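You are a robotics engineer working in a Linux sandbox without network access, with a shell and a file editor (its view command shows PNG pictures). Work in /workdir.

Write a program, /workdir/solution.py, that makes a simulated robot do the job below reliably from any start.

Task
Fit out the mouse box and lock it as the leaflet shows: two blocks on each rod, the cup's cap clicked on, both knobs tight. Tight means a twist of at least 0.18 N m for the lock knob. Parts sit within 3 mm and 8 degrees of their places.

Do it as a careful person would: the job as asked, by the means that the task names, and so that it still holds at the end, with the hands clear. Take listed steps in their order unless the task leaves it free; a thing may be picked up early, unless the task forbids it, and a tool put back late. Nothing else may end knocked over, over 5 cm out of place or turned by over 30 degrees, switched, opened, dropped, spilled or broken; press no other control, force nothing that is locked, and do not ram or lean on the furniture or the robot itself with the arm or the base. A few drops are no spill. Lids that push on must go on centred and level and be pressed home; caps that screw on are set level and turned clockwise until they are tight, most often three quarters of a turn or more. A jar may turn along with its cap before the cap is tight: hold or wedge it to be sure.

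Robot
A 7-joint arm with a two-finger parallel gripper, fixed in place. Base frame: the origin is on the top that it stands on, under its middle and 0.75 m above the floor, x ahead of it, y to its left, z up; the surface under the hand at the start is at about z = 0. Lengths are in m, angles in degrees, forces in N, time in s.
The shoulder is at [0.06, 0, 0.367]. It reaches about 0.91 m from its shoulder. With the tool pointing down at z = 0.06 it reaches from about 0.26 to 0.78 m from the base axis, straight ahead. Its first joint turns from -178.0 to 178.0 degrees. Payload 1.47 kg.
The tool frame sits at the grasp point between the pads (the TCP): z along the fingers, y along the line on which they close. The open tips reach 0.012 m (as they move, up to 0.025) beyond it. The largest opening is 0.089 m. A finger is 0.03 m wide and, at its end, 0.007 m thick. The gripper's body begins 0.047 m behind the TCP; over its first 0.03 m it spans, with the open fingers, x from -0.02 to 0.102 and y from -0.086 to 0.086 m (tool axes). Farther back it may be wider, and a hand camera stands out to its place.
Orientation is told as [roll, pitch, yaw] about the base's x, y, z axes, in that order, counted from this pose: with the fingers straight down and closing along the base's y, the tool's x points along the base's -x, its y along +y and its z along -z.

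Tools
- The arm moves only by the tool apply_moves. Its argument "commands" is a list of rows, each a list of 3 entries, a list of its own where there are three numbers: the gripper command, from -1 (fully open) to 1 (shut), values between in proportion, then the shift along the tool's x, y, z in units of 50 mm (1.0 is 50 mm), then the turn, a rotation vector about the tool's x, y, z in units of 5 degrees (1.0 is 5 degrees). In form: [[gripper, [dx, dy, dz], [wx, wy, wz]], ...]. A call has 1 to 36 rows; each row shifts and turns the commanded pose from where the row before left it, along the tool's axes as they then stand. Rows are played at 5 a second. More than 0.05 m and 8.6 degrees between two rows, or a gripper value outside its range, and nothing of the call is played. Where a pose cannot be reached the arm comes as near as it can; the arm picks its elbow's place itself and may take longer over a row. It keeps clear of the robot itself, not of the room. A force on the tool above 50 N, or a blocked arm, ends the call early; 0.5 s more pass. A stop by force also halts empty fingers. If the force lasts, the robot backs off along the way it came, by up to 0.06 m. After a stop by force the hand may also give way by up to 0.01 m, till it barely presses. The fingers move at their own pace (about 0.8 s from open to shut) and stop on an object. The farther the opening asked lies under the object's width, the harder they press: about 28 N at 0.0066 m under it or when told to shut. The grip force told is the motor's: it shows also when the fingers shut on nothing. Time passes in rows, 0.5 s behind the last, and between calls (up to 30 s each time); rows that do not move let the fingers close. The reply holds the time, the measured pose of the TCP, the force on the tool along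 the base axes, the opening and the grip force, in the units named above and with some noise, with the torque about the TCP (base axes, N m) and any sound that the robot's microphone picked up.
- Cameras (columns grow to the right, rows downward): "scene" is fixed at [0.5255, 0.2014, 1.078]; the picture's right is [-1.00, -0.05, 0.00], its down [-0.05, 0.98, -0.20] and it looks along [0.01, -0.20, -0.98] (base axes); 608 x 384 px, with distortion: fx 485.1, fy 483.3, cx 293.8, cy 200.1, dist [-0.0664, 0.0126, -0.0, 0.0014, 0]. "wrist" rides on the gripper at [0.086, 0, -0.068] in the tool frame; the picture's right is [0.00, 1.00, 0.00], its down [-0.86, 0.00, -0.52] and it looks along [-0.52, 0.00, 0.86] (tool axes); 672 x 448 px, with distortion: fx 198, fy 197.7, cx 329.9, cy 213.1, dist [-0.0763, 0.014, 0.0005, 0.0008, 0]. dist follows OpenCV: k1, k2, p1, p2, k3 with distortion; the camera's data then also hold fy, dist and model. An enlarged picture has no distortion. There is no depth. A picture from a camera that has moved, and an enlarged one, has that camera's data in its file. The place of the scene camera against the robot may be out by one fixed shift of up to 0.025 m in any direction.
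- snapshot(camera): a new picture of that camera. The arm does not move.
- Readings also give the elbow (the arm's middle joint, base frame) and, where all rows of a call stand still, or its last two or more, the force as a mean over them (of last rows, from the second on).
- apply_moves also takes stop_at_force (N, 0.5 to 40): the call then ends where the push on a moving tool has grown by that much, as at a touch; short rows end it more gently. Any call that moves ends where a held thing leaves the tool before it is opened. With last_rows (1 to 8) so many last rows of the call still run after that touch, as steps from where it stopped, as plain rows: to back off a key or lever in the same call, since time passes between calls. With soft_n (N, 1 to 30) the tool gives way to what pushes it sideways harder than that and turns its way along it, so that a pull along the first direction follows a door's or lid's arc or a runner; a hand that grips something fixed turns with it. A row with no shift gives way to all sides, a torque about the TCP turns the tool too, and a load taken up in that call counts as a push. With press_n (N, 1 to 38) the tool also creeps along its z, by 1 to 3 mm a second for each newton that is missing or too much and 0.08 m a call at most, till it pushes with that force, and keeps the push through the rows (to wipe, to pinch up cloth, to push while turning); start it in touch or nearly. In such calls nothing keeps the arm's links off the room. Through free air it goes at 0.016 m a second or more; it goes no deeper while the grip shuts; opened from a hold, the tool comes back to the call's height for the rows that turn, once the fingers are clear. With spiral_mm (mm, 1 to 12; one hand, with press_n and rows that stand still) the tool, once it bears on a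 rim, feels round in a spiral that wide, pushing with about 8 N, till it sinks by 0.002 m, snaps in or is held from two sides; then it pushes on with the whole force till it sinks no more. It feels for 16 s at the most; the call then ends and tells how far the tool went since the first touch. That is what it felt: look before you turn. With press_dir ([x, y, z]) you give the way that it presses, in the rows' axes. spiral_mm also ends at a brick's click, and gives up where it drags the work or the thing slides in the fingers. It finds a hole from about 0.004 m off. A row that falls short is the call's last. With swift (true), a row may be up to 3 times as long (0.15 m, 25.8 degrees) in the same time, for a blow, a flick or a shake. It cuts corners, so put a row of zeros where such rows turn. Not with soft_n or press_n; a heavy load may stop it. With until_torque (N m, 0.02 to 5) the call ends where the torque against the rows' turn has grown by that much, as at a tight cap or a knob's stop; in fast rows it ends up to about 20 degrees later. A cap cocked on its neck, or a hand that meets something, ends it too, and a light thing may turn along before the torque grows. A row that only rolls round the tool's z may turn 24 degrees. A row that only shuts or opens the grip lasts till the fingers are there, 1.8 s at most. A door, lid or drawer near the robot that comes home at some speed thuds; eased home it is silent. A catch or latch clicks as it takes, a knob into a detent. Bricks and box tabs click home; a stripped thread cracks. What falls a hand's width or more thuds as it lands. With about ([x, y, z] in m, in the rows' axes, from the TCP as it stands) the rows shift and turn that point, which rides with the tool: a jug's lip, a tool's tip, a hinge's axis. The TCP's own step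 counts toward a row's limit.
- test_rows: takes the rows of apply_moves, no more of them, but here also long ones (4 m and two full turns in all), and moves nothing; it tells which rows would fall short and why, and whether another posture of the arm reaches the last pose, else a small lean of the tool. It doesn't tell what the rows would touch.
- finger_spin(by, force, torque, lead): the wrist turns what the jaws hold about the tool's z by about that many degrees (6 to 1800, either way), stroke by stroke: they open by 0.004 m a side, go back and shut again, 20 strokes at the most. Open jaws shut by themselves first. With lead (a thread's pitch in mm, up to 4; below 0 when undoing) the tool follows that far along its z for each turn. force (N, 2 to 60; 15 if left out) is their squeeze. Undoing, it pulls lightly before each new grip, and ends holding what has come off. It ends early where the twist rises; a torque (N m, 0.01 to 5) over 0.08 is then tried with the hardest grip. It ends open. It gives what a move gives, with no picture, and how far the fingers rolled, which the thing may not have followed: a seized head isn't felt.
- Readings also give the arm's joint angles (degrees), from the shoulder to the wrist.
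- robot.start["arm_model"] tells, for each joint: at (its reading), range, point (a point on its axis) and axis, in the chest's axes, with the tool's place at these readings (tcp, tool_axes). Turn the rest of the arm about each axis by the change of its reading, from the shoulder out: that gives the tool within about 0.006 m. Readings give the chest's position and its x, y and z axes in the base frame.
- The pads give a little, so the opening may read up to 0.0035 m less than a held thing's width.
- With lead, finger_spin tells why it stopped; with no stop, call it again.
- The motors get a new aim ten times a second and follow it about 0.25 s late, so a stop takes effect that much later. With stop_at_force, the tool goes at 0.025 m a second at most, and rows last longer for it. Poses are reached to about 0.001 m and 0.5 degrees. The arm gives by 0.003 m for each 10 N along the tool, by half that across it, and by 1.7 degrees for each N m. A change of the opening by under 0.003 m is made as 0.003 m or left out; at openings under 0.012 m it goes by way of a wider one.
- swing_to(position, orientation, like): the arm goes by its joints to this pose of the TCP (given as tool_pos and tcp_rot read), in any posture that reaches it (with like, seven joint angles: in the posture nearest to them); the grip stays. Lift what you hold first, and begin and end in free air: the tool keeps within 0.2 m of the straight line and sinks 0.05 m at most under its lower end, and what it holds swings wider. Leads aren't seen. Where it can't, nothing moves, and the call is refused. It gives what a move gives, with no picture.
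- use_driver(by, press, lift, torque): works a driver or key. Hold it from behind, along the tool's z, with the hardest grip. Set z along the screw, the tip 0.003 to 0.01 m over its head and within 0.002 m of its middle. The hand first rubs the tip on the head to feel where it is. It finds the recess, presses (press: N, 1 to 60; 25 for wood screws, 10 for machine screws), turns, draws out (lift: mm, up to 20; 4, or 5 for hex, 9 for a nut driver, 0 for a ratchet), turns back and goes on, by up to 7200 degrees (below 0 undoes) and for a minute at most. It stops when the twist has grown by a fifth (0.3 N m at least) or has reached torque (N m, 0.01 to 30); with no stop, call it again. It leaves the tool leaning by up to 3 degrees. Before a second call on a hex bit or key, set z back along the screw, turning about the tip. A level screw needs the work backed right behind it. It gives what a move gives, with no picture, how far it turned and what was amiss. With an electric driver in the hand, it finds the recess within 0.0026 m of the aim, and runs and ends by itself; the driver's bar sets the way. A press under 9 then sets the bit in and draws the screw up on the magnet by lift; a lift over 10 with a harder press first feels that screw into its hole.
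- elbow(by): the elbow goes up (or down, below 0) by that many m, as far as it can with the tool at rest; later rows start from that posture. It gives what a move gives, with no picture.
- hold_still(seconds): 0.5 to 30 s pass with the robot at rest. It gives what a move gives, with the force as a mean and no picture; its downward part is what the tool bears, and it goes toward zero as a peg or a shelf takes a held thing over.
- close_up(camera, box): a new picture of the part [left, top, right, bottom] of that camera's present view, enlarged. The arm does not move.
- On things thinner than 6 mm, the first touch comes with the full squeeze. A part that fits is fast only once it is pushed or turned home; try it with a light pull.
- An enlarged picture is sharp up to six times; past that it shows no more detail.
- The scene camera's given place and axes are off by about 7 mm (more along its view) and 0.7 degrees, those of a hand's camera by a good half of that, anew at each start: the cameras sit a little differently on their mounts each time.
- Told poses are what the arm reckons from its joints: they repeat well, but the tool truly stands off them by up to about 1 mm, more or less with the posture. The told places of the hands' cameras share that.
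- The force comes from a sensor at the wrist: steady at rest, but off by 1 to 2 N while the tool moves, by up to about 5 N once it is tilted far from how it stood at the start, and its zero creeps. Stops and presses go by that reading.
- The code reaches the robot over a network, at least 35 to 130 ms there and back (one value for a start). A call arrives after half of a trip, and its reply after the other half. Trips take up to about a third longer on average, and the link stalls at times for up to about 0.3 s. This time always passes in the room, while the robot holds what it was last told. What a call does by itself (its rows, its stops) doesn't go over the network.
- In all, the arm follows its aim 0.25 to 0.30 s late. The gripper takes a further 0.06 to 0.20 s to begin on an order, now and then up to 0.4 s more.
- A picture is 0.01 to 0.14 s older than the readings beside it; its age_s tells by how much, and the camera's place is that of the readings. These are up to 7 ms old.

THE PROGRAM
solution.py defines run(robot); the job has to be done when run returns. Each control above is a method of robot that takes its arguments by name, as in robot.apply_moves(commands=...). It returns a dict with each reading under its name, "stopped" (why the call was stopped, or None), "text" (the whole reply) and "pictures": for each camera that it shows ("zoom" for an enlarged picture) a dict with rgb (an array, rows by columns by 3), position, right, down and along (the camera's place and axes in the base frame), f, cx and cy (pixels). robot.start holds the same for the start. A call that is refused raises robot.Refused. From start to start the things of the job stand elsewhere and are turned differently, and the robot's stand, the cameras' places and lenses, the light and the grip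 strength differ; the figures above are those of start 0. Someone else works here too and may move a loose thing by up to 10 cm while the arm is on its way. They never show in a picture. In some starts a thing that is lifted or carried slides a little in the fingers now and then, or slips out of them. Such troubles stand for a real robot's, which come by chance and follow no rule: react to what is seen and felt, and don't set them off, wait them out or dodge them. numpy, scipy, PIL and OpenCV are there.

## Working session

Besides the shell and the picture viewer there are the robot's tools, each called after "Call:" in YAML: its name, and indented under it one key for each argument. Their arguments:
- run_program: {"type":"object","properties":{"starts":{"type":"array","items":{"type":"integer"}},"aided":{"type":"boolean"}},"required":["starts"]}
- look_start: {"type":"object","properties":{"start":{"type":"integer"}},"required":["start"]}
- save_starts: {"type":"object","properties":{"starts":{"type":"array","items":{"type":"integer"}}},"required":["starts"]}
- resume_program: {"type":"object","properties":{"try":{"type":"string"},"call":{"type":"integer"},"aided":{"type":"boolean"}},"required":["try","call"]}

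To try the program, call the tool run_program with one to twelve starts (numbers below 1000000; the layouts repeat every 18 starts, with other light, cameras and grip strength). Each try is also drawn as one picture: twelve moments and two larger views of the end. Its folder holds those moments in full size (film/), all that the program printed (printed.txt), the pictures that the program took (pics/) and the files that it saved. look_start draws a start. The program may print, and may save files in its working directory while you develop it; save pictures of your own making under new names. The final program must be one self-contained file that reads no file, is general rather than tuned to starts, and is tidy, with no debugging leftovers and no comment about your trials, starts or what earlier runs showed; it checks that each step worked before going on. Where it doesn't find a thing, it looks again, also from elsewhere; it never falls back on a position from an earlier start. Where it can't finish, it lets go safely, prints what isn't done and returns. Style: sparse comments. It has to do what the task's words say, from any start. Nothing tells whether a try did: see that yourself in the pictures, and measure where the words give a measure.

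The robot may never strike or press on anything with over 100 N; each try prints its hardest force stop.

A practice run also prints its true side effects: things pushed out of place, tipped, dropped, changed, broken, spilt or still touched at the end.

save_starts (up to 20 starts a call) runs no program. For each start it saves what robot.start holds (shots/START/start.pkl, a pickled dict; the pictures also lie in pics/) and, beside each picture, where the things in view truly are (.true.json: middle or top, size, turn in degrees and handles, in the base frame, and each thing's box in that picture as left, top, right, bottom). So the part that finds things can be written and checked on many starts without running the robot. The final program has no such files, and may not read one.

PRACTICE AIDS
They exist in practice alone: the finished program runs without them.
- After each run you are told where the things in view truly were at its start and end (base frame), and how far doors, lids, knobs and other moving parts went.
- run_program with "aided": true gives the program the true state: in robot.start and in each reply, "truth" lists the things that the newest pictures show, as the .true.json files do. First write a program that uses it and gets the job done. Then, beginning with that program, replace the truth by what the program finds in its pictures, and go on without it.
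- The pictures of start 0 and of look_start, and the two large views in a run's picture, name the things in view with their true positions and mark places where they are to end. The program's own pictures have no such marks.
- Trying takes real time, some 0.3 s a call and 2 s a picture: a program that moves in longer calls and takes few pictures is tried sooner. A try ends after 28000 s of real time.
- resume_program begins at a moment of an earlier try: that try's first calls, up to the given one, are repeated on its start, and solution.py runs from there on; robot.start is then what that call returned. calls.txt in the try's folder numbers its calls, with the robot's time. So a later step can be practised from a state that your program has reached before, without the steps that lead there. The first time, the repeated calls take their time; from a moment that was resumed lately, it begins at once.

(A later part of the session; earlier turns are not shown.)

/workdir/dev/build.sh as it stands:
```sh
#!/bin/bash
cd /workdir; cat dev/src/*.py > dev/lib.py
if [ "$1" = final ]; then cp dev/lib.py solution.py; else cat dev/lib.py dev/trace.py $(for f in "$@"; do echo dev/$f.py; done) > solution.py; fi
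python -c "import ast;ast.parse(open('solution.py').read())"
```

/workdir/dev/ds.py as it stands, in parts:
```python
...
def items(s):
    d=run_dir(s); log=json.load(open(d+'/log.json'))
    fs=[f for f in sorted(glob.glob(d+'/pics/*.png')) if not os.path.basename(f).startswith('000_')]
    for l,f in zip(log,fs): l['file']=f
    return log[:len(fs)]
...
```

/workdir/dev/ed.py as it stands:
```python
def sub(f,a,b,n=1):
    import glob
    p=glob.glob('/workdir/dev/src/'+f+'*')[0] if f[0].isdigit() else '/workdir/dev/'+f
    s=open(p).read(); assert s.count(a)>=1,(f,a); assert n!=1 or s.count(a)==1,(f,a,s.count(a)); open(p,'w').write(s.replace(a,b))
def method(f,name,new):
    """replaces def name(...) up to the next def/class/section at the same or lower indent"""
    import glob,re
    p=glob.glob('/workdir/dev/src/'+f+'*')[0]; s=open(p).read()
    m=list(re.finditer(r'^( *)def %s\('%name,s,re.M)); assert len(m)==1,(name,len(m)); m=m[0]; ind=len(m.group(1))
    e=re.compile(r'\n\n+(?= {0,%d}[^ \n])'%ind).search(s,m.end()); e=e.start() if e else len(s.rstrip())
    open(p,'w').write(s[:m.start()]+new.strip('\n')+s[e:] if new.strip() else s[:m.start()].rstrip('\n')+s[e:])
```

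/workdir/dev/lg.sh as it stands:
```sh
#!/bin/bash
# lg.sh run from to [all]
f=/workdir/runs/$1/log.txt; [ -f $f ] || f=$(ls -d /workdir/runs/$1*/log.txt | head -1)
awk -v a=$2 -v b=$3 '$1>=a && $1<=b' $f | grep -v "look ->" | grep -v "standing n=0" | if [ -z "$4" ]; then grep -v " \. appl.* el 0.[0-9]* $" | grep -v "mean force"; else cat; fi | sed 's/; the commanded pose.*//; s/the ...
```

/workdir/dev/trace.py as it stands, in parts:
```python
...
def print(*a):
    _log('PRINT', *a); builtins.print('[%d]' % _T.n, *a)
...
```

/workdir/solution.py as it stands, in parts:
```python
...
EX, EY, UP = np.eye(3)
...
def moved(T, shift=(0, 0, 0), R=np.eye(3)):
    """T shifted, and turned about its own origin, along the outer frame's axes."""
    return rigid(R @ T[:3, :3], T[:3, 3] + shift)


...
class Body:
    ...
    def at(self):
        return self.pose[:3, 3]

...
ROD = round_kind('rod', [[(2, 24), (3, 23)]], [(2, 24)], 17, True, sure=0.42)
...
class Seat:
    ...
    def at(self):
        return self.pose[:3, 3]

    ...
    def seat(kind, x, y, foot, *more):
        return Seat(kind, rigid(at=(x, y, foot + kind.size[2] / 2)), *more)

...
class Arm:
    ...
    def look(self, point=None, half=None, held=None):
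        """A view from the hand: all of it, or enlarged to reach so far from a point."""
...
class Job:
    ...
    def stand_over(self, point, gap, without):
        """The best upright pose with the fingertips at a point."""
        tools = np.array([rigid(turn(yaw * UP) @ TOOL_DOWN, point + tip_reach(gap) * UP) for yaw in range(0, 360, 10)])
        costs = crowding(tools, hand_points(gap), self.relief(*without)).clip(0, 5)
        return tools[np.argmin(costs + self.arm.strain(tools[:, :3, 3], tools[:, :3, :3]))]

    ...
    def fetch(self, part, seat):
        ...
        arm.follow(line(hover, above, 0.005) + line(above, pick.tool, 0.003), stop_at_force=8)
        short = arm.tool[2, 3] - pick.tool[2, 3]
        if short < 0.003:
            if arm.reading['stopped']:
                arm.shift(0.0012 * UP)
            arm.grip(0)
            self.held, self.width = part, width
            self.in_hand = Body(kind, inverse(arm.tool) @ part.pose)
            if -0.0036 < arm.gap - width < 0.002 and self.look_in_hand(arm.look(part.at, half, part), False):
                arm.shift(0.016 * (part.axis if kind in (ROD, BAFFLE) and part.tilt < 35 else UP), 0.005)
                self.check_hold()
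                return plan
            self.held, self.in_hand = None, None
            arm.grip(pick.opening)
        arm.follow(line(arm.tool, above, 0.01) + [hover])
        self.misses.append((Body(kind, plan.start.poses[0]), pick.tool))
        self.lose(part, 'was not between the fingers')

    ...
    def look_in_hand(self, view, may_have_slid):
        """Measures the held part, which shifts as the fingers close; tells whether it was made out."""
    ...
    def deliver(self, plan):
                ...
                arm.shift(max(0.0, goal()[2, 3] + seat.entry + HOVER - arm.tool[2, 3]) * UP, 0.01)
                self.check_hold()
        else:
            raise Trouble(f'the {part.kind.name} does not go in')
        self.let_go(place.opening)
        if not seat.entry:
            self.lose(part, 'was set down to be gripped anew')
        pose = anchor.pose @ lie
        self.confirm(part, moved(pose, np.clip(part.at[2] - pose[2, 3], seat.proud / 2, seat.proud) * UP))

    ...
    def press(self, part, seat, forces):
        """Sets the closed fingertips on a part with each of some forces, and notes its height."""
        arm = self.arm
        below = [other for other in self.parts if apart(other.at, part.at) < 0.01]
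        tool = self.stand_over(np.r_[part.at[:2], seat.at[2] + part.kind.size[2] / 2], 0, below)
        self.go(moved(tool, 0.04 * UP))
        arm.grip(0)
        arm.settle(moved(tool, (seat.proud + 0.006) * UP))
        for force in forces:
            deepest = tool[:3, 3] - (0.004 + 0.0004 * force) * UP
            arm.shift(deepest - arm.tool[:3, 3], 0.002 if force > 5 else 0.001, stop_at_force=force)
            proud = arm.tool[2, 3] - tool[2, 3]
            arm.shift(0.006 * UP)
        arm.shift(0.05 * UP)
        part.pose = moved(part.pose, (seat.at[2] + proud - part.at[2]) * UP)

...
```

View /workdir/dev/out/a.png

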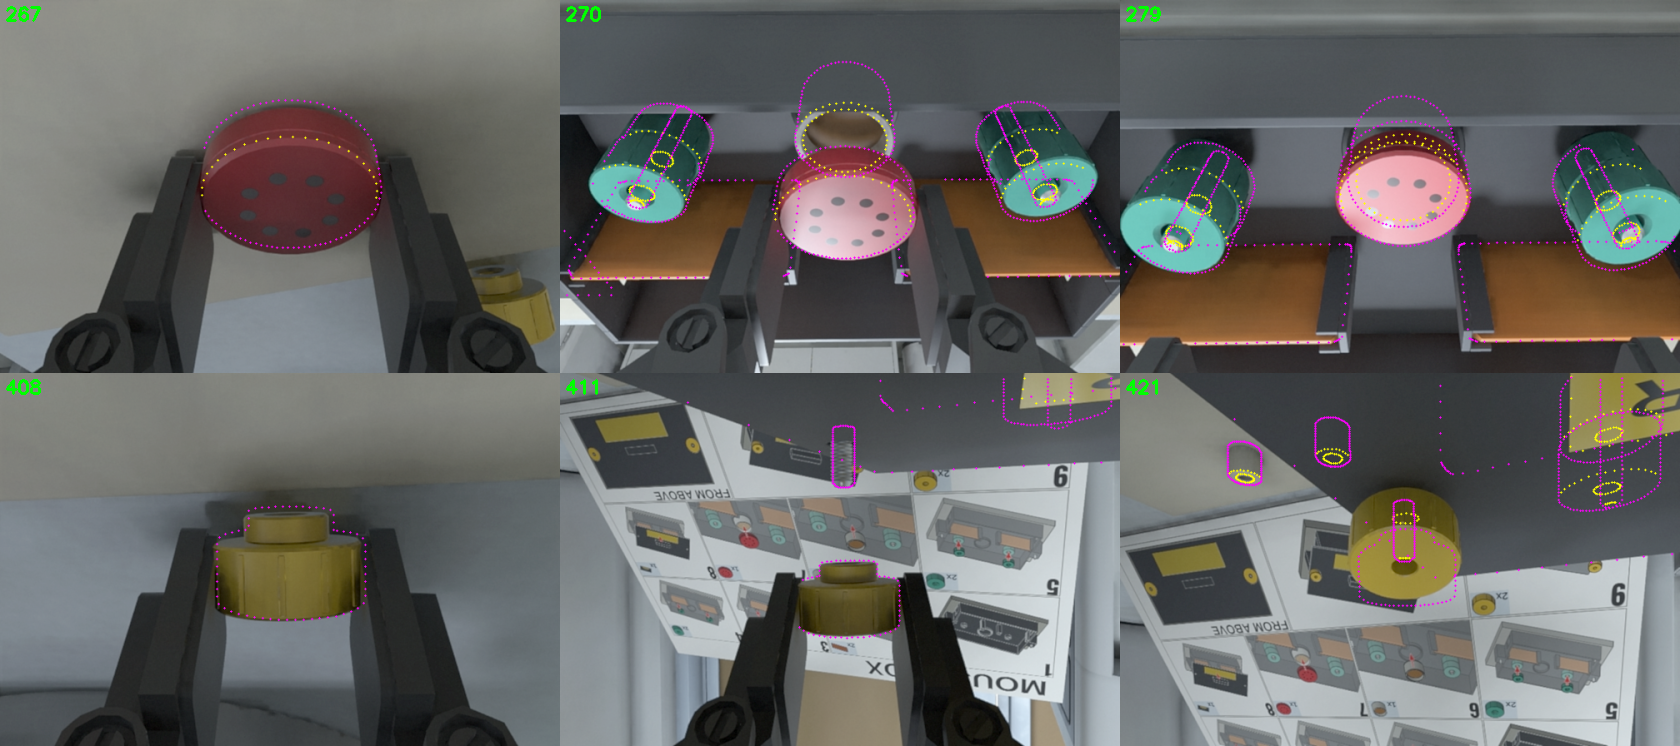

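```bash
cd /workdir && export OMP_NUM_THREADS=1 OPENBLAS_NUM_THREADS=1 && W=200 dev/lg.sh 035_start75 103 128 | grep -v "best ->" | sed 's/ J \[[^]]*\] el 0.[0-9]*//' | cut -c1-170; grep -n "^11[0-3] " runs/035_start75/log.txt | cut -c1-150; python dev/rv.py 035_start75 105 112 117
```

```text
103   19   reachable -> cost 0.1 to [ 65.4 -31.4  54.9] w 6 in hand [ 0.   0.  30.7] lean 0 open 18/18
105   20   refit -> 0.73 rod [-183.2  -76.5   28.9] tilt 0.1 
106   20   reachable -> cost 0.0 to [ 65.4 -31.4  54.9] w 6 in hand [ 0.   0.  30.7] lean 0 open 18/18
112   20   look_in_hand -> False 0.07 hand [ 0.1 -0.2 30.3] axis [ -0.   -0.1 -57.3] rod [-183.2  -76.5   28.9] tilt 0.1 
114   20  PRINT the rod was not between the fingers
114   20  hunt ('rod', array([-183.2,  -76.5,   28.9]))
117   21   inspect ('rod', array([-183.2,  -76.5,   30. ]), 0.06)
126   26   inspect -> 0.63 rod [-183.5  -77.2   29.8] tilt 2.4 
126   26   note -> rod [-183.5  -77.2   29.8] tilt 2.4 
126   26  hunt -> rod [-183.5  -77.2   29.8] tilt 2.4 
126   26  fetch rod [-183.5  -77.2   29.8] tilt 2.4 
127   27   reachable -> cost 0.1 to [ 65.4 -31.4  54.9] w 6 in hand [ 0.   0.  30.7] lean 2 open 18/18
204:110   20   . apply 12 {'stop_at_force': 8} [-183.2  -76.8   59.2] F [0.2, -0.3, -0.5] gap 18.5 J [14, 21, 4, 147, -6, 13, -42] el 0.62 
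205:111   20   . apply 1  [-183.2  -76.7   59.2] F [-0.8, 0.5, -0.5] gap 5.9 J [14, 21, 4, 147, -6, 13, -42] el 0.62 ['mean force: [-0.42, 0.19, -0.39
206:112   20   look -> pic 112 f 639
207:112   20   look_in_hand -> False 0.07 hand [ 0.1 -0.2 30.3] axis [ -0.   -0.1 -57.3] rod [-183.2  -76.5   28.9] tilt 0.1 
208:113   20   . apply 1  [-183.   -77.    59.2] F [-0.1, -0.1, -0.4] gap 18.1 J [14, 21, 4, 147, -6, 13, -42] el 0.62 ['mean force: [-0.22, 0.01, -0.
```

View /workdir/dev/out/a.png

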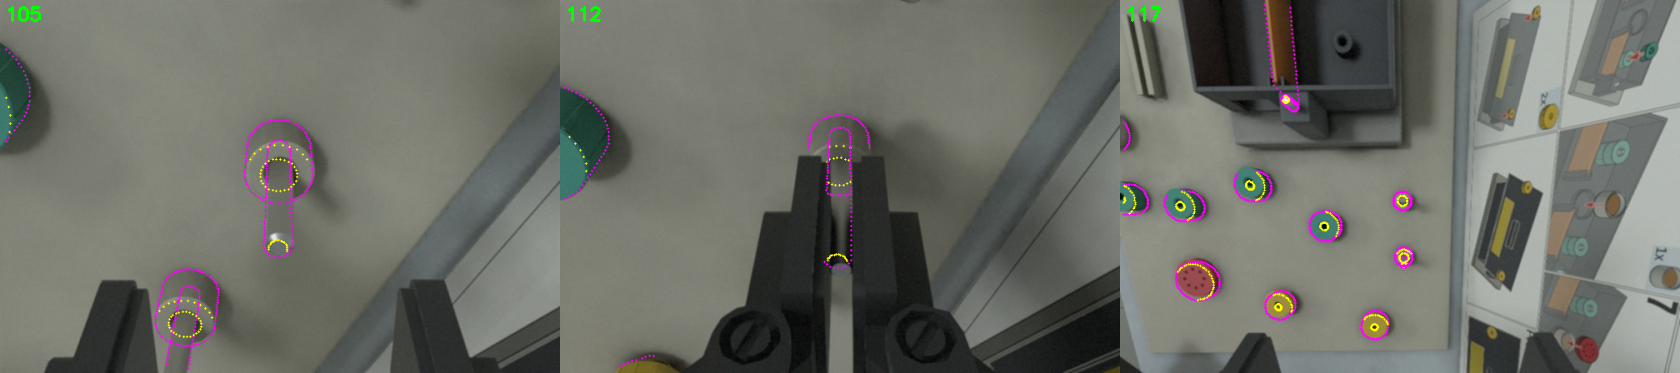

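```bash
cd /workdir && export OMP_NUM_THREADS=1 OPENBLAS_NUM_THREADS=1 && grep -h "look_in_hand.* rod " runs/03[45]_start*/log.txt | awk '{print $5,$6}' | sort | uniq -c | awk '{printf "%s:%s(%s) ", $2,$3,$1}'; echo; W=200 dev/lg.sh 035_start75 127 150 | grep -v "best ->" | sed 's/ J \[[^]]*\] el 0.[0-9]*//' | cut -c1-170; grep -n "def contours" -A32 dev/src/30_vision.py; grep -n "^def fit" -A45 dev/src/30_vision.py; grep -n "^def trace" -A40 dev/src/30_vision.py; grep -n "^def match" -A20 dev/src/30_vision.py
```

```text
False:0.07(1) True:0.05(1) True:0.07(3) True:0.10(1) True:0.15(1) True:0.17(3) True:0.23(2) True:0.25(2) True:0.28(1) True:0.33(1) True:0.35(1) True:0.40(4) True:0.42(5) True:0.45(1) True:0.47(2) True:0.50(4) True:0.53(3) True:0.55(9) True:0.57(4) True:0.62(1) True:0.68(1) True:0.69(1) True:0.70(1) True:0.73(1) True:0.75(3) True:0.76(1) True:0.78(1) True:0.79(2) True:0.80(3) True:0.81(1) True:0.82(1) True:0.83(3) True:0.85(3) True:0.86(2) True:0.87(3) True:0.88(2) True:0.89(2) True:0.90(2) True:0.93(7) True:0.94(1) True:0.95(1) True:0.96(2) True:0.98(1) True:1.00(2) 
127   27   reachable -> cost 0.1 to [ 65.4 -31.4  54.9] w 6 in hand [ 0.   0.  30.7] lean 2 open 18/18
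134   27   look_in_hand -> True 0.42 hand [-0.1  0.7 29.7] axis [  0.1  -0.1 -57.3] rod [-183.4  -77.1   29.8] tilt 2.3 
135   27  deliver rod
137   27   look_in_hand -> True 0.70 hand [-0.2  0.9 29.7] axis [  0.2  -0.1 -57.3] rod [ 64.7 -30.9  88.9] tilt 0.1 
137   27   track_box -> [ 0.4  0.2 -0. ] 0.05 q 0.77
137   27   mouth -> [0. 0. 0.]
137   27   set_down [ 65.1 -28.9  84.7]
141   27    . apply 13 {'stop_at_force': 5} [ 64.9 -28.8  85.5] F [0.2, 0.9, 0.4] gap 5.9 ["stopped in row 13: F
141   27   set_down -> True off [-0.1  0.1  0.8]
143   27   confirm rod [ 65.5 -29.7  55.8] tilt 0.5 
145   28    track_box -> [ 0.1 -0.1 -0.2] 0.19 q 0.77
145   28    refit -> 0.73 rod [ 64.7 -29.8  54.9] tilt 0.3 
145   28  fetch rod [-240.   -77.5   28.9] tilt 0.0 
146   28   reachable -> cost 0.1 to [-64.8 -30.3  54.8] w 6 in hand [ 0.   0.  30.7] lean 0 open 18/18
148   28   refit -> 0.81 rod [-240.   -77.4   28.9] tilt 0.1 
149   28   reachable -> cost 0.1 to [-64.8 -30.3  54.8] w 6 in hand [ 0.   0.  30.7] lean 0 open 18/18
166:def contours(body, view, relief):
167-    """The edges of a body that a view should show: points, tangents, and which lie on the silhouette."""
168-    marks, R = body.kind.marks, body.pose[:3, :3]
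169-    points, tangents = apply(body.pose, marks[:, :3]), marks[:, 3:6] @ R.T
170-    facing = (marks[:, 6:] @ R.T * unit(view.eye - points)).sum(1) > 0.25
171-    points, tangents, rim = points[facing], tangents[facing], np.zeros(facing.sum(), bool)
172-    if body.kind.pieces:
173-        corners = borders(body, view)
174-        edge, along = outline(corners, view, 0.015 * (body.kind is BAFFLE))
175-        inner = inset(points, corners, view) > 0.7 * MM * view.scale(body.at)
176-        points, tangents = np.vstack([edge, points[inner]]), np.vstack([along, tangents[inner]])
177-        rim = np.arange(len(points)) < len(edge)
178-    seen = view.sees(points, relief)
179-    if body.kind is BLOCK and len(points):  # no edge shows against another block
180-        centre, pixels = view.project(body.at), view.project(points)
181-        beside = pixels + unit(pixels - centre) * 2 * MM * view.scale(body.at)
182-        seen &= ~rim | (sample(view.masks['teal'], beside) < 0.5)
183-    if view.held not in (None, body) and len(points):
184-        seen &= sample(view.cover([view.held]), view.project(points)) < 0.5
185-    return points[seen], tangents[seen], rim[seen]
186-
187-
188-def trace(body, view, relief, reach):
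189-    """Looks for each edge across its expected place.
190-
191-    Returns the model points whose edge was found, the normals of the planes through the eye and
192-    those edges, and how many points were in sight.
193-    """
194-    points, tangents, rim = contours(body, view, relief)
195-    if not len(points):
196-        return points, points, 0
197-    pixels = view.project(points)
198-    along = unit(view.project(points + 1e-4 * tangents) - pixels)
230:def fit(body, views, relief, shift, tilt, reaches=(3, 1.5, 0.8, 0.5), mount=None):
231-    """Moves the body onto its edges and returns the share of them that match.
232-
233-    shift (mm) and tilt (degrees) tell how far the pose may be out along and about the bench's axes,
234-    or about the columns of a matrix. With a mount, the camera's seat on the hand is corrected too.
235-    """
236-    spread = np.zeros((12, 12))
237-    for i, (size, factor) in enumerate([(shift, MM), (tilt, np.pi / 180)]):
238-        spread[3 * i:3 * i + 3, 3 * i:3 * i + 3] = factor * (size if np.ndim(size) == 2 else np.eye(3) * size)
239-    if mount is not None:
240-        spread[6:, 6:] = np.diag([5 * MM] * 3 + [0.012] * 3)
241-    total = np.zeros(12)
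242-    for reach in np.multiply(reaches, MM):
243-        seen = [trace(body, view, relief, reach) for view in views]
244-        local = [apply(inverse(body.pose), points) for points, _, _ in seen]
245-        for _ in range(3):
246-            H, g = np.eye(12), -total
247-            for view, own, (_, normals, count) in zip(views, local, seen):
248-                points, R = apply(body.pose, own), view.pose[:3, :3]
249-                miss = (normals * (points - view.eye)).sum(1)
250-                J = np.c_[normals, np.cross(points - body.at, normals),
251-                          -normals @ R, -np.cross(points - view.eye, normals) @ R] @ spread
252-                width = max(reach / 3, 0.7 / view.scale(body.at))
253-                weight = 1 / (1 + (miss / width) ** 2) / max(count, 40) / (0.06 * MM) ** 2
254-                H, g = H + J.T @ (J * weight[:, None]), g - J.T @ (weight * miss)
255-            step = np.linalg.solve(H, g)
256-            total, step = total + step, spread @ step
257-            body.pose = moved(body.pose, step[:3], turn(np.degrees(step[3:6])))
258-            if mount is not None:
259-                mount[:] = mount @ rigid(turn(np.degrees(step[9:])), step[6:9])
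260-    return match(body, views, relief)
261-
262-
263-def match(body, views, relief):
264-    hits, count, tolerance = 0, 0, (0.4 if len(views) == 1 else 0.65) * MM
265-    for view in views:
266-        points, normals, in_sight = trace(body, view, relief, MM)
267-        hits += (abs((normals * (points - view.eye)).sum(1)) < max(tolerance, 1 / view.scale(body.at))).sum()
268-        count += in_sight
269-    return hits / max(count, 40)
270-
271-
272-def likeness(body, views, relief, shifts, blur, most=150):
273-    """How well the pictures' edges run along the body's at each of many shifts."""
274-    total, count = np.zeros(len(shifts)), np.zeros(len(shifts))
275-    for view in views:
188:def trace(body, view, relief, reach):
189-    """Looks for each edge across its expected place.
190-
191-    Returns the model points whose edge was found, the normals of the planes through the eye and
192-    those edges, and how many points were in sight.
193-    """
194-    points, tangents, rim = contours(body, view, relief)
195-    if not len(points):
196-        return points, points, 0
197-    pixels = view.project(points)
198-    along = unit(view.project(points + 1e-4 * tangents) - pixels)
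199-    outward = along[:, ::-1] * [1, -1]
200-    radius = max(reach * view.scale(body.at), 2.0)
201-    step = max(0.5, radius / 30)
202-    offsets = np.arange(-round(radius / step) - 2, round(radius / step) + 3) * step
203-    lines = pixels[:, None, None] + offsets[:, None, None] * outward[:, None, None] + np.c_[[-3, -1, 1, 3]] * along[:, None, None]
204-
205-    def slope(channel):
206-        profile = sample(view.channel(channel), lines).mean(2)
207-        return (profile[:, :-2] - profile[:, 2:]) / (2 * step)
208-
209-    strength = abs(slope('grey'))
210-    tinted = rim & bool(body.kind.colour) & (body.kind is not LID)
211-    if body.kind is KNOB:  # it may lie on the label, which has its colour
212-        tinted &= sample(view.masks['yellow'], pixels + outward * 3 * MM * view.scale(body.at)) < 0.5
213-    if tinted.any():
214-        strength[tinted] = slope(body.kind.colour)[tinted]
215-    if body.kind is ROD and body.tilt > 30 and body.at[2] < FLOOR:  # on the board it differs more in hue than in brightness
216-        strength = np.maximum(0.5 * strength, 2 * slope('steel'))
217-    floor = np.where(tinted, 0.03, 0.008)
218-    before, here, after = strength[:, :-2], strength[:, 1:-1], strength[:, 2:]
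219-    aligned = agreement(sample(view.grain, lines[:, 2:-2]).mean(2), along[:, None]) > 0.2
220-    peaks = here * ((here >= before) & (here > after) & (here > floor[:, None]) & aligned)
221-    best = (peaks * np.exp(-0.7 * (offsets[2:-2] / radius) ** 2)).argmax(1)
222-    pick = np.arange(len(points)), best
223-    bend = np.minimum(before[pick] - 2 * here[pick] + after[pick], -1e-9)
224-    found = peaks[pick] > 0
225-    edge = pixels + outward * (offsets[best + 2] + found * step * (before[pick] - after[pick]) / (2 * bend))[:, None]
226-    normals = unit(np.cross(view.rays(edge), view.rays(edge + along)))
227-    return points[found], normals[found], len(points)
228-
263:def match(body, views, relief):
264-    hits, count, tolerance = 0, 0, (0.4 if len(views) == 1 else 0.65) * MM
265-    for view in views:
266-        points, normals, in_sight = trace(body, view, relief, MM)
267-        hits += (abs((normals * (points - view.eye)).sum(1)) < max(tolerance, 1 / view.scale(body.at))).sum()
268-        count += in_sight
269-    return hits / max(count, 40)
270-
271-
272-def likeness(body, views, relief, shifts, blur, most=150):
273-    """How well the pictures' edges run along the body's at each of many shifts."""
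274-    total, count = np.zeros(len(shifts)), np.zeros(len(shifts))
275-    for view in views:
276-        points, tangents, _ = contours(body, view, relief)
277-        keep = np.linspace(0, len(points) - 1, min(most, len(points))).astype(int)
278-        points, tangents = points[keep], tangents[keep]
279-        if len(points):
280-            along = unit(view.project(points + 1e-4 * tangents) - view.project(points))
281-            total += agreement(sample(view.blurred_grain(blur, body.at), view.project(points + shifts[:, None])), along).sum(1)
282-            count += len(points)
283-    return total / np.maximum(count, 30)
```

```bash
cd /workdir && for k in cap knob lid cup; do echo "== $k"; for f in runs/019_start*/log.txt runs/03[45]_start*/log.txt; do awk -v k="$k" '/ deliver /{cur=$NF} /spiral_mm/{if(cur==k) printf "S"} /set_down ->/{if(cur==k){sub(/.*set_down -> /,""); gsub(/ +/," "); sub(/True off /,""); printf "%s ", $0}}' $f; done; echo; done
```

```text
== cap
[0.3 0.2 1.6] [0.9 0.4 0.3] [ 0.9 -0.7 0.9] [-0.4 -1.6 1.9] [ 0.3 -1. 3. ] [ 0.7 -1. 1.4] [ 0.6 -0.9 1.2] [ 0. -1. 0.9] [ 1.1 -1.2 2.3] [ 1.1 -0.4 1.3] [ 0.3 -1.2 1.4] [ 0.1 -0.6 0.8] [-0.1 -1.1 1.2] [ 0.1 -0. 4.9] [-0.4 -0.4 0.3] [0.3 0.4 2.2] [0.6 0. 5.3] [ 1.1 -0.8 2. ] [ 0. -0.6 1.3] [ 0.8 -0.7 2. ] [0.1 0.1 0.9] [ 0.1 -0.6 1. ] [ 0.7 -0.6 1.6] [ 0.5 -0.1 2.4] [ 0.6 -0.4 0.8] [-0.4 0. 5.1] [ 0.4 -0.1 1.1] [ 1. -0.2 1. ] [ 0.5 -0.7 0.8] [ 0.7 -1.1 2.9] [-0.1 0.3 1.2] [ 1.4 -0.6 2.2] [ 0.4 -0.4 5. ] [ 0.2 -0.7 2. ] [ 0.5 -0.7 1.6] [ 0.1 -0.7 1.9] 
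== knob
[-0.5 0.1 6. ] [-0.8 0.1 5.1] [0. 0.4 5.9] S[ 0.1 -0.1 5.2] [-0.2 0.4 6.4] S[-0.1 -2. 4.3] [0. 0.3 6.5] [0.2 0.4 6.4] [ 0.2 -0.4 6.9] [-0. 0. 6.2] [0.2 0.5 6.5] S[-0.5 -0.7 5.9] [-0.1 -0.8 5.4] [0. 0.4 6.2] [0.5 0.1 6.4] [-0.3 0.2 6.2] [-0.1 -0.1 6.6] [-0.5 -0. 6.5] [0.1 0.4 6.1] [-0.2 0. 5.6] [ 0. -0.1 5.8] [-0.1 -0.1 6.4] [ 0.1 -0.1 6.9] [-0.8 -0.2 5.8] [ 0. -0.3 6.6] [-0.9 0.1 5.8] [0.5 0.3 6.7] [0.6 0.2 6.2] [0.2 0.2 6.3] [-0.7 0.4 6. ] [-0.2 -0.3 6.3] [-0.3 0.7 6.2] [0.5 0.6 6.5] [-0.4 0. 6.2] [ 0.2 -0.3 5.6] S[-1.6 0.6 4.9] [ 0.2 -0.4 6.4] [-0.5 -0.3 6.1] [0.2 0. 6.5] S[ 0.2 -1.7 6.9] [-0. -0.2 5.5] [-0.6 -0.1 6.3] [0.5 0. 6.3] [-0.6 0.3 5.4] [0.1 0.2 6.1] [-0.2 -0. 6. ] [-0. 0.4 3.6] [-0.8 -1.1 6. ] [ 0.3 -0.2 6.4] S[-1.3 -4.2 8.3] [0.3 0. 6.8] S[1.2 5. 7.6] [1. 0.3 6.4] [0.1 0.7 6.7] [-0.1 0. 6.4] [ 0.1 -0. 6.4] [0.1 0.4 6.9] [-0.4 0.7 5.5] [-0.9 0. 6. ] [0.3 0.2 6. ] [-0. 0.2 6.1] [-0.7 0.2 6.6] [-0.5 0. 6. ] [ 0.3 -0.3 6.3] [-0.8 -0.5 6.2] [-0.2 0.2 6. ] [-0.4 -0.2 6.3] [ 0.2 -0. 6.7] [-0.2 0.2 5.4] [0.1 0.3 6.3] [-0.4 -0.3 6.2] [0.1 0. 6.6] S[-0.6 -0.5 5.5] 
== lid
[ 1.3 -0.2 -0.6] [ 0.8 -0.7 -0.6] [ 0.3 -0.1 -0.6] [0.2 0.1 0.1] [-0.1 -0.1 0.3] [ 0.6 0.9 -0.5] [ 1.2 -0.1 -1. ] [-0.2 0.2 0.7] [ 0.6 -0.8 -0.2] [ 1. -0.7 -0.4] [ 0.7 0.6 -0.3] [0. 0.1 0.2] [ 1.1 0.2 -0.9] [ 1. 0.3 -0.6] [ 0.6 0.4 -0.4] [-0.3 0.3 -0.3] [0.8 0.1 0.2] [ 0.2 -0.2 0. ] [ 0.7 -0.1 -0.2] [ 1.2 0.4 -0.4] [ 0.8 0.4 -0.4] [ 0.9 -1. -0.6] [ 0.5 -0. -0.5] [ 1.1 0.1 -0.8] [0.6 0.1 0.4] [ 1. -0.9 0.2] [ 1.6 -0.4 0.1] [ 0.5 0.3 -0.3] [ 0.8 0.8 -0.5] [-0.2 -0.3 -0.3] [-0.2 0.6 -0.4] [ 0.7 0.2 -0.1] [ 0.4 -0.6 -0.9] [ 0.6 0.2 -0.5] [ 0.4 -0.4 0.2] [ 0.8 -0. -0.1] 
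== cup
[-0.2 -0.6 0.3] [ 0.3 -0.1 0.8] [ 0.4 -0.3 0.6] [-0.1 -0.6 0.5] [ 0. -0.8 0.2] [ 0.4 -0.2 0.7] [ 0.1 -0.5 0.1] [ 0.3 -0.4 0.3] [ 0.3 -0.6 0.9] [ 0.3 -0.1 0.4] [-0.1 -0.1 0.3] [ 0.2 -0.2 -0.1] [ 0.1 -0.6 0. ] [ 0.8 -0.3 0.8] [ 0.4 -0.7 0.2] [ 0.4 -1. 0. ] [ 0.5 -0.6 -0. ] [ 0.4 -0.5 0.1] [0.1 0.1 0.4] [-0.2 -1.2 1.1] [-0. -0.8 0.1] [ 0.2 -0.1 0.3] [ 0.6 -1. 0.6] [ 0. -0.2 -0.1] [ 0.5 -0.9 0.1] [ 0. -0.6 0.8] [ 0.6 -0.8 0.2] [ 0.3 -0.2 1.1] [ 0.1 -0.8 0.4] [0.9 0.3 0.6] [ 0.2 -0.3 0.4] [ 0.3 -0.6 0.3] [ 0.1 -0.7 0.3] [ 0.2 -0.2 0.2] [ 0.2 -0.2 0.7] [-0.6 -0.9 -0. ] 
```

```bash
cd /workdir && grep -n "^class Seat" -B1 -A28 dev/src/20_models.py; grep -n "^ROD = \|^CAP = \|^KNOB = \|^BAFFLE = \|^CUP = " -A3 dev/src/20_models.py
```

```text
179-@dataclass(eq=False)
180:class Seat:
181-    """A place for a part. It goes in over the last `entry` m, onto `guide`, and may stand `proud` till it is driven home."""
182-    kind: Kind
183-    pose: np.ndarray
184-    entry: float = 0.0
185-    guide: Kind = None
186-    proud: float = 0.0
187-    headings: tuple = (0,)  # the turns about the vertical that will do as well
188-
189-    @property
190-    def at(self):
191-        return self.pose[:3, 3]
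192-
193-    def holds(self, body):
194-        near = apart(body.at, self.at) <= 3 * MM and -3 * MM < body.at[2] - self.at[2] < self.proud + 3 * MM
195-        return body.kind is self.kind and near and alike(self, body, np.inf, 7)
196-
197-
198-def leaflet():
199-    """The seats in the box's frame, in the order of the leaflet's steps."""
200-    def seat(kind, x, y, foot, *more):
201-        return Seat(kind, rigid(at=(x, y, foot + kind.size[2] / 2)), *more)
202-
203-    sides = (1, -1)
204-    return [*(seat(BAFFLE, s * SLOT_X, SLOT_Y, FLOOR, RIM - FLOOR) for s in sides),
205-            *(seat(ROD, s * SOCKET_X, SOCKET_Y, FLOOR, SOCKET_TOP - FLOOR) for s in sides),
206-            *(seat(BLOCK, s * SOCKET_X, SOCKET_Y, foot, FLOOR + ROD.size[2] - foot, ROD)
207-              for foot in (SOCKET_TOP, SOCKET_TOP + BLOCK.size[2]) for s in sides),
208-            seat(CUP, 0, RING_Y, FLOOR, RING_TOP - FLOOR), seat(CAP, 0, RING_Y, 0.0505, 0.007, CUP, 0.003),
161:ROD = round_kind('rod', [[(2, 24), (3, 23)]], [(2, 24)], 17, True, sure=0.42)
162-BLOCK = round_kind('block', [[(13.5, 8), (14.07, 7.5)]], [(14.05, 7.8), (3.75, 6.7)], 12, True, colour='teal')
163:CUP = round_kind('cup', [[(16.8, 13), (17.1, 12.4), (17.1, -12.2), (16.6, -13)]], [(17.05, 12.9), (14.4, 12.7), (16.4, -13)], 14,
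164-                 rests=(0, 90, 180))
165:CAP = round_kind('cap', [[(19.2, 5), (19.95, 4.2), (19.95, -4.6), (19.5, -5)]], [(18.9, 5), (17.4, -4.6)], 7,
166-                 colour='red', rests=(0, 90, 180))
167:KNOB = round_kind('knob', [[(13.55, 8.5), (14, 8), (14, -3), (13.55, -3.5)], [(8, -3.5), (8, -8.5)]],
168-                  [(14, 8.5), (3.25, 8.5), (7.8, -8.5), (3.25, -7.5)], 10, colour='yellow', rests=(0, 90, 180))
169-STUD = round_kind('stud', [[(2, 8), (3, 7), (3, -8)]], [(2, 8)])
170-ROD_HOLDER = round_kind('rod holder', [[(8, 7.5), (8.5, 7), (8.5, -7.5)]], [(8.3, 7.3), (4.6, 7.5)])
```

```bash
cd /workdir && cat > /tmp/e.py <<'EOF'
import sys; sys.path.insert(0,'/workdir/dev')
from ed import *
sub('60',"seat.proud / 2, seat.proud) * UP))","0.5 * seat.proud, 1.5 * seat.proud) * UP))")
sub('60',"tool = self.stand_over(np.r_[part.at[:2], seat.at[2] + part.kind.size[2] / 2], 0, below)","tool = self.stand_over(seat.at + part.kind.size[2] / 2 * UP, 0, below)")
sub('60',"part.pose = moved(part.pose, (seat.at[2] + proud - part.at[2]) * UP)","part.pose = moved(part.pose, seat.at + proud * UP - part.at)")
sub('60',"""            if -0.0036 < arm.gap - width < 0.002 and self.look_in_hand(arm.look(part.at, half, part), False):
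""","""            screened = kind is ROD and part.tilt < 3  # the fingers hide most of it, and its holder has its colour
            if -0.0036 < arm.gap - width < 0.002 and (self.look_in_hand(arm.look(part.at, half, part), False) or screened):
""")
EOF
python /tmp/e.py && dev/build.sh final && awk 'length>130' solution.py | wc -l && python -m pyflakes solution.py 2>/dev/null | head; sed -n 1,60p solution.py; grep -n "#" solution.py | grep -v "^[0-9]*:# ---\|^[0-9]*: *# ----" | cut -c1-170
```

```text
0
"""Fits out the mouse box and locks it.

Poses are 4x4 matrices in the bench frame: its origin lies on the table under the box, x runs along
the box toward the lid, y toward the baffles' holders. Lengths are in m, angles in degrees.
"""
import contextlib
import functools
import itertools
from dataclasses import dataclass, replace

import cv2
import numpy as np
from scipy.optimize import least_squares
from scipy.spatial.transform import Rotation

MM = 0.001
EX, EY, UP = np.eye(3)
TOOL_DOWN = np.diag([-1.0, 1.0, -1.0])


class Trouble(Exception):
    """A step did not work; another look and another try may mend it."""


class Lost(Trouble):
    """A part has to be looked for. axis is the way that its top last pointed, if that counts."""

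    def __init__(self, message, kind, near, axis=(0, 0, 0)):
        super().__init__(message)
        self.kind, self.near, self.axis = kind, near, axis


class Missing(Trouble):
    """A part was looked for everywhere in vain."""


# ---------------------------------------------------------------- geometry

def turn(vector):
    return Rotation.from_rotvec(vector, degrees=True).as_matrix()


def turn_vector(R):
    return Rotation.from_matrix(R).as_rotvec(degrees=True)


def unit(v):
    return v / (np.linalg.norm(v, axis=-1, keepdims=True) + 1e-12)


def dot(a, b):
    return (a * b).sum(-1)


def across(v, direction):
    """The part of v that is square to a unit direction."""
    return v - dot(v, direction)[..., None] * direction


def angle(a, b):
187:    sure: float = 0.5  # the share of its edges that must match
188:    rests: tuple = (0, 90)  # the tilts at which it rests on level ground
256:    if h > 3 * r:  # a slender thing's sides must not run on past its ends
335:    headings: tuple = (0,)  # the turns about the vertical that will do as well
416:FINGER = np.array([  # half width, inner and outer face from the pad, start and end behind the tip
444:    # the corners of the fingertips are rounded
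639:    if body.kind is BLOCK and len(points):  # no edge shows against another block
671:    if body.kind is KNOB:  # it may lie on the label, which has its colour
675:    if body.kind is ROD and body.tilt > 30 and body.at[2] < FLOOR:  # on the board it differs more in hue than in brightness
851:    if body.kind is ROD and (body.tilt > 10 or foot[2] > 0.025):  # rims and ledges look like a rod but would not hold one
1002:            if kind is LID:  # its long edges match even where it is far out along them
1367:SIGHT = turn(-16 * EY) @ UP  # the line of sight, in the tool frame, that the open fingers leave most room around
1369:DEAREST = 28  # the highest cost of a carry
1370:FOUND = 0.5  # the least quality of a part that is found again
1371:SNUG, TIGHT = 0.23, 0.33  # N m: the twist that has to be felt on a knob, and that of the last nip
1372:UPRIGHT, SIDEWAYS, UPSIDE_DOWN = (3, 0, 0), (11, 90, 90), (16, 180, 180)  # a detour's cost, the tilt when let go and when at rest
1813:            screened = kind is ROD and part.tilt < 3  # the fingers hide most of it, and its holder has its colour
1841:        thin = self.width < 0.01  # then its size does not tell its distance
1926:        if seat.kind is ROD and 0.002 < abs(early) < 0.012:  # the height of the touch tells how far it is from the camera
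```

```bash
cd /workdir && grep -h "finge " runs/03[45]_start*/log.txt | sed "s/.*finge 0 //; s/} \[.*el 0\.[0-9]* /} /" | sed 's/[-0-9.]\+/N/g' | sort | uniq -c | cut -c1-420; grep -h "finge " runs/035_start70/log.txt | cut -c1-600; grep -h -o "heard: [^']*" runs/035_start*/log.txt | sort | uniq -c
```

```text
     92 {'by': N, 'force': N, 'torque': N, 'lead': N} ['mean force: [N, N, N]', 'fingers rolled: N', 'strokes: N', 'stopped: the twist at the wrist rose to the torque asked for']
    100 {'by': N, 'force': N, 'torque': N, 'lead': N} ['mean force: [N, N, N]', 'fingers rolled: N', 'strokes: N']
337   37   . finge 0 {'by': 1080, 'force': 15, 'torque': 0.23, 'lead': 1.0} [119.5  -0.8 121.2] F [0.2, -0.4, -0.3] gap 41.0 J [56, 53, -28, 78, 28, 55, 168] el 0.51 ['mean force: [0.14, -0.4, -0.34]', 'fingers rolled: 1030.0', 'strokes: 7']
338   37   . finge 0 {'by': 1080, 'force': 15, 'torque': 0.23, 'lead': 1.0} [119.9  -0.9 118. ] F [0.5, -0.2, -0.7] gap 41.0 J [54, 52, -24, 79, 23, 53, 160] el 0.51 ['mean force: [0.57, -0.22, -0.62]', 'fingers rolled: 890.0', 'strokes: 6']
339   37   . finge 0 {'by': 1080, 'force': 15, 'torque': 0.23, 'lead': 1.0} [119.4  -0.9 117.6] F [0.5, -0.2, -0.6] gap 41.0 J [32, 50, 7, 80, -7, 51, 18] el 0.52 ['mean force: [0.48, -0.18, -0.65]', 'fingers rolled: 257.0', 'strokes: 4', 'stopped: the twist at the wrist rose to the torque asked for']
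340   37   . finge 0 {'by': 40, 'force': 15, 'torque': 0.33, 'lead': 1.0} [119.6  -1.  117.5] F [0.3, -0.4, -0.7] gap 41.8 J [33, 49, 5, 80, -6, 51, 25] el 0.52 ['mean force: [0.43, -0.24, -0.65]', 'fingers rolled: 1.0', 'strokes: 2', 'stopped: the twist at the wrist rose to the torque asked for']
389   45   . finge 0 {'by': 1080, 'force': 15, 'torque': 0.23, 'lead': 1.0} [-120.8    0.2  121.7] F [0.2, -0.5, -0.5] gap 41.0 J [63, 14, -29, 141, 15, 26, 136] el 0.64 ['mean force: [-0.05, -0.36, -0.4]', 'fingers rolled: 1080.0', 'strokes: 7']
390   45   . finge 0 {'by': 1080, 'force': 15, 'torque': 0.23, 'lead': 1.0} [-120.6   -0.   119.5] F [0.0, -0.7, -0.3] gap 41.0 J [84, 21, -48, 140, 32, 30, 175] el 0.63 ['mean force: [-0.02, -0.5, -0.4]', 'fingers rolled: 950.0', 'strokes: 6']
391   45   . finge 0 {'by': 1080, 'force': 15, 'torque': 0.23, 'lead': 1.0} [-121.1   -0.4  118.9] F [0.0, -0.7, -0.5] gap 41.0 J [60, 15, -26, 141, 15, 26, 101] el 0.64 ['mean force: [0.0, -0.68, -0.43]', 'fingers rolled: 132.0', 'strokes: 3', 'stopped: the twist at the wrist rose to the torque asked for']
392   45   . finge 0 {'by': 40, 'force': 15, 'torque': 0.33, 'lead': 1.0} [-120.9   -0.   118.7] F [0.0, -0.6, -0.4] gap 41.8 J [61, 15, -27, 141, 15, 26, 108] el 0.64 ['mean force: [-0.02, -0.73, -0.42]', 'fingers rolled: 1.0', 'strokes: 2', 'stopped: the twist at the wrist rose to the torque asked for']
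     12 heard: snap
```

```bash
cd /workdir && for f in runs/03[45]_start*/log.txt; do if grep "finge " $f | grep "'by': 40" | grep -qv "stopped"; then echo $f; grep "finge \|press ->" $f | sed "s/ F \[[^]]*\]//; s/ J \[[^]]*\] el 0.[0-9]*//; s/'mean force[^']*', //" | cut -c1-230; fi; done
```

```text
runs/034_start69/log.txt
340   57   press -> True proud -0.1
395   61   . finge 0 {'by': 1080, 'force': 15, 'torque': 0.23, 'lead': 1.0} [120.8   0.6 119. ] gap 41.6 ['fingers rolled: 1080.0', 'strokes: 7']
396   61   . finge 0 {'by': 1080, 'force': 15, 'torque': 0.23, 'lead': 1.0} [120.8   0.6 116.4] gap 41.6 ['fingers rolled: 890.0', 'strokes: 6']
397   61   . finge 0 {'by': 1080, 'force': 15, 'torque': 0.23, 'lead': 1.0} [120.6   0.6 115.6] gap 41.6 ['fingers rolled: 206.0', 'strokes: 4', 'stopped: the twist at the wrist rose to the torque asked for']
398   61   . finge 0 {'by': 40, 'force': 15, 'torque': 0.33, 'lead': 1.0} [120.7   0.7 115.5] gap 41.6 ['fingers rolled: 1.0', 'strokes: 2', 'stopped: the twist at the wrist rose to the torque asked for']
408   61   press -> False proud -0.8
520  102   . finge 0 {'by': 1080, 'force': 15, 'torque': 0.23, 'lead': 1.0} [-119.4   -1.7  120.9] gap 42.0 ['fingers rolled: 1080.0', 'strokes: 7']
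521  102   . finge 0 {'by': 1080, 'force': 15, 'torque': 0.23, 'lead': 1.0} [-119.1   -1.8  118.9] gap 42.0 ['fingers rolled: 940.0', 'strokes: 6']
522  102   . finge 0 {'by': 1080, 'force': 15, 'torque': 0.23, 'lead': 1.0} [-119.5   -2.   119.2] gap 42.5 ['fingers rolled: 132.0', 'strokes: 3', 'stopped: the twist at the wrist rose to the torque asked for']
523  102   . finge 0 {'by': 40, 'force': 15, 'torque': 0.33, 'lead': 1.0} [-119.5   -2.3  118.9] gap 41.1 ['fingers rolled: 40.0', 'strokes: 2']
533  103   press -> False proud -1.2
runs/035_start76/log.txt
278   37   press -> None proud 0.1
331   42   . finge 0 {'by': 1080, 'force': 15, 'torque': 0.23, 'lead': 1.0} [120.7  -0.5 121.1] gap 42.0 ['fingers rolled: 1030.0', 'strokes: 7']
332   42   . finge 0 {'by': 1080, 'force': 15, 'torque': 0.23, 'lead': 1.0} [120.5  -0.1 118. ] gap 41.5 ['fingers rolled: 890.0', 'strokes: 6']
333   42   . finge 0 {'by': 1080, 'force': 15, 'torque': 0.23, 'lead': 1.0} [121.5  -0.5 117.2] gap 41.5 ['fingers rolled: 256.0', 'strokes: 4', 'stopped: the twist at the wrist rose to the torque asked for']
334   42   . finge 0 {'by': 40, 'force': 15, 'torque': 0.33, 'lead': 1.0} [121.3  -1.2 117.2] gap 41.5 ['fingers rolled: 40.0', 'strokes: 2']
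343   42   press -> None proud -0.0
370   44   . finge 0 {'by': 1080, 'force': 15, 'torque': 0.23, 'lead': 1.0} [-118.9   -0.6  120.4] gap 42.0 ['fingers rolled: 1080.0', 'strokes: 7']
371   44   . finge 0 {'by': 1080, 'force': 15, 'torque': 0.23, 'lead': 1.0} [-119.3   -0.4  117.6] gap 41.5 ['fingers rolled: 920.0', 'strokes: 6']
372   44   . finge 0 {'by': 1080, 'force': 15, 'torque': 0.23, 'lead': 1.0} [-119.4   -0.4  116.9] gap 41.5 ['fingers rolled: 132.0', 'strokes: 3', 'stopped: the twist at the wrist rose to the torque asked for']
373   44   . finge 0 {'by': 40, 'force': 15, 'torque': 0.33, 'lead': 1.0} [-119.4   -0.1  116.7] gap 41.5 ['fingers rolled: 40.0', 'strokes: 1']
383   44   press -> None proud -0.2
runs/035_start78/log.txt
281   33   press -> None proud -0.1
332   36   . finge 0 {'by': 1080, 'force': 15, 'torque': 0.23, 'lead': 1.0} [119.4  -0.8 121.3] gap 41.8 ['fingers rolled: 1040.0', 'strokes: 7']
333   36   . finge 0 {'by': 1080, 'force': 15, 'torque': 0.23, 'lead': 1.0} [119.2  -0.4 118.3] gap 41.8 ['fingers rolled: 900.0', 'strokes: 6']
334   37   . finge 0 {'by': 1080, 'force': 15, 'torque': 0.23, 'lead': 1.0} [118.9  -0.6 117.9] gap 41.8 ['fingers rolled: 231.0', 'strokes: 4', 'stopped: the twist at the wrist rose to the torque asked for']
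335   37   . finge 0 {'by': 40, 'force': 15, 'torque': 0.33, 'lead': 1.0} [118.8  -0.4 117.8] gap 40.7 ['fingers rolled: 40.0', 'strokes: 2']
345   37   press -> None proud 0.0
372   38   . finge 0 {'by': 1080, 'force': 15, 'torque': 0.23, 'lead': 1.0} [-121.7   -0.4  121.2] gap 41.8 ['fingers rolled: 1080.0', 'strokes: 7']
373   38   . finge 0 {'by': 1080, 'force': 15, 'torque': 0.23, 'lead': 1.0} [-121.    -0.8  118.5] gap 41.8 ['fingers rolled: 920.0', 'strokes: 6']
374   38   . finge 0 {'by': 1080, 'force': 15, 'torque': 0.23, 'lead': 1.0} [-121.4   -0.2  117.7] gap 41.8 ['fingers rolled: 182.0', 'strokes: 4', 'stopped: the twist at the wrist rose to the torque asked for']
375   38   . finge 0 {'by': 40, 'force': 15, 'torque': 0.33, 'lead': 1.0} [-121.1   -0.4  117.5] gap 41.8 ['fingers rolled: 1.0', 'strokes: 2', 'stopped: the twist at the wrist rose to the torque asked for']
385   38   press -> None proud -0.4
```

```bash
cd /workdir && grep -n "finger_spin" runs/035_start76/calls.txt; grep -n "finger_spin" runs/034_start69/calls.txt; cat > solution.py <<'EOF'
import numpy as np
def knobs(robot):
    r = robot.snapshot(camera='wrist'); t = r['truth']; t = t['things'] if isinstance(t, dict) else t
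    return [(np.round(k['centre'], 4).tolist(), {a: b for a, b in k.items() if 'turn' in a or 'yaw' in a}) for k in t if k['name'] == 'lock knob']
def run(robot):
    print(robot.start['text'][-300:])
    print(knobs(robot))
    r = robot.apply_moves(commands=[[1, [0, 0, 0], [0, 0, 0]]] * 6); t0 = r['torque'][2]; print('gap', r['finger_gap'], r['finger_force'], r['torque'], r['tcp_rot'])
    for i in range(10):
        r = robot.apply_moves(commands=[[1, [0, 0, 0], [0, 0, 0.2]]] + [[1, [0, 0, 0], [0, 0, 0]]] * 2)
        print(i, r['tcp_rot'][2], r['torque'], knobs(robot) if i % 3 == 0 else '')
        if abs(r['torque'][2] - t0) > 0.3: break
    print(knobs(robot))
EOF
```

```text
331:331 525.1 s finger_spin
332:332 586.0 s finger_spin
333:333 620.2 s finger_spin
334:334 634.1 s finger_spin
370:370 743.7 s finger_spin
371:371 804.7 s finger_spin
372:372 829.2 s finger_spin
373:373 835.8 s finger_spin
395:395 595.3 s finger_spin
396:396 655.7 s finger_spin
397:397 689.9 s finger_spin
398:398 701.8 s finger_spin
520:520 957.1 s finger_spin
521:521 1019.4 s finger_spin
522:522 1043.8 s finger_spin
523:523 1057.8 s finger_spin
```

Call:
resume_program:
  try: "035_start76"
  call: 372
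  aided: true

```text
start 76: the program ran to its end; ended at 833 s after 5 calls; force stops 0; side effects: mouse knob1 is still touched; picture: runs/036_start76/film.png
truly, at the start (base frame, m): baffle middle [0.433, 0.454, 0.03], turned -135.0 degrees; bait rod middle [0.417, 0.12, 0.029], turned -135.0 degrees; bait block middle [0.316, 0.193, 0.013], turned -140.0 degrees; bait block middle [0.414, 0.497, 0.013], turned -159.0 degrees; baffle middle [0.345, 0.366, 0.03], turned -135.0 degrees; bait rod middle [0.378, 0.081, 0.029], turned -135.0 degrees; bait block middle [0.35, 0.152, 0.013], turned 137.0 degrees; bait block middle [0.368, 0.438, 0.013], turned 107.0 degrees; lure cup middle [0.25, 0.313, 0.018], turned -135.0 degrees; box lid middle [0.65, 0.509, 0.017], turned -45.0 degrees; lock knob middle [0.286, 0.045, 0.014], turned 78.0 degrees; lock knob middle [0.239, 0.122, 0.014], turned -135.0 degrees; vented cap middle [0.212, 0.219, 0.01], turned -135.0 degrees; mouse box kit board middle [0.463, 0.336, 0.01], turned -135.0 degrees; mouse box middle [0.495, 0.304, 0.051], turned -135.0 degrees
truly, at the end (base frame, m): box lid middle [0.494, 0.305, 0.093], turned -135.0 degrees; lock knob middle [0.58, 0.389, 0.093], turned 18.0 degrees; lock knob middle [0.41, 0.219, 0.093], turned -163.0 degrees; mouse box middle [0.495, 0.304, 0.051], turned -135.0 degrees; mouse box kit board middle [0.463, 0.336, 0.01], turned -135.0 degrees; leaflet middle [0.491, -0.032, 0.133], turned -135.0 degrees; old toothbrush middle [0.191, -0.064, 0.008], turned -131.0 degrees; blue cold water paddle middle [0.776, 0.14, 0.2], turned to -0.0 degrees (shut 0.0, open 20.0); drip tray grille middle [0.837, 0.155, 0.028], turned -137.0 degrees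; drip tray middle [0.837, 0.155, 0.019], turned -137.0 degrees; red hot water paddle middle [0.851, 0.21, 0.2], turned to -0.0 degrees (shut 0.0, open 20.0)
truly, parts that move: blue cold water paddle turns from 0 (shut) to 20 (open) degrees: -0 at the start, -0 to -0 on the way, -0 at the end; red hot water paddle turns from 0 (shut) to 20 (open) degrees: -0 at the start, -0 to -0 on the way, -0 at the end
force: 0.0
joint angles: [67.8, 16.7, -33.6, 140.1, 20.2, 27.5, 123.1]
elbow: [0.135, 0.1061, 0.6351]
chest position: [0.0001, -0.0001, 0.367]
chest axes: [[1.0, 0.0, 0.0], [0.0, 1.0, 0.0], [0.0, 0.0, 1.0]]
fingers rolled: 132.0
strokes: 3
stopped: the twist at the wrist rose to the torque asked for
[([0.58, 0.389, 0.093], {'yaw': 18.0}), ([0.41, 0.219, 0.093], {'yaw': -162.0})]
gap 0.0271 25.0 [0.05, -0.08, -0.02] [0.1, 0.1, 74.3]
0 73.6 [0.12, -0.07, 0.31] [([0.58, 0.389, 0.093], {'yaw': 18.0}), ([0.41, 0.219, 0.093], {'yaw': -163.0})]
[([0.58, 0.389, 0.093], {'yaw': 18.0}), ([0.41, 0.219, 0.093], {'yaw': -163.0})]
```

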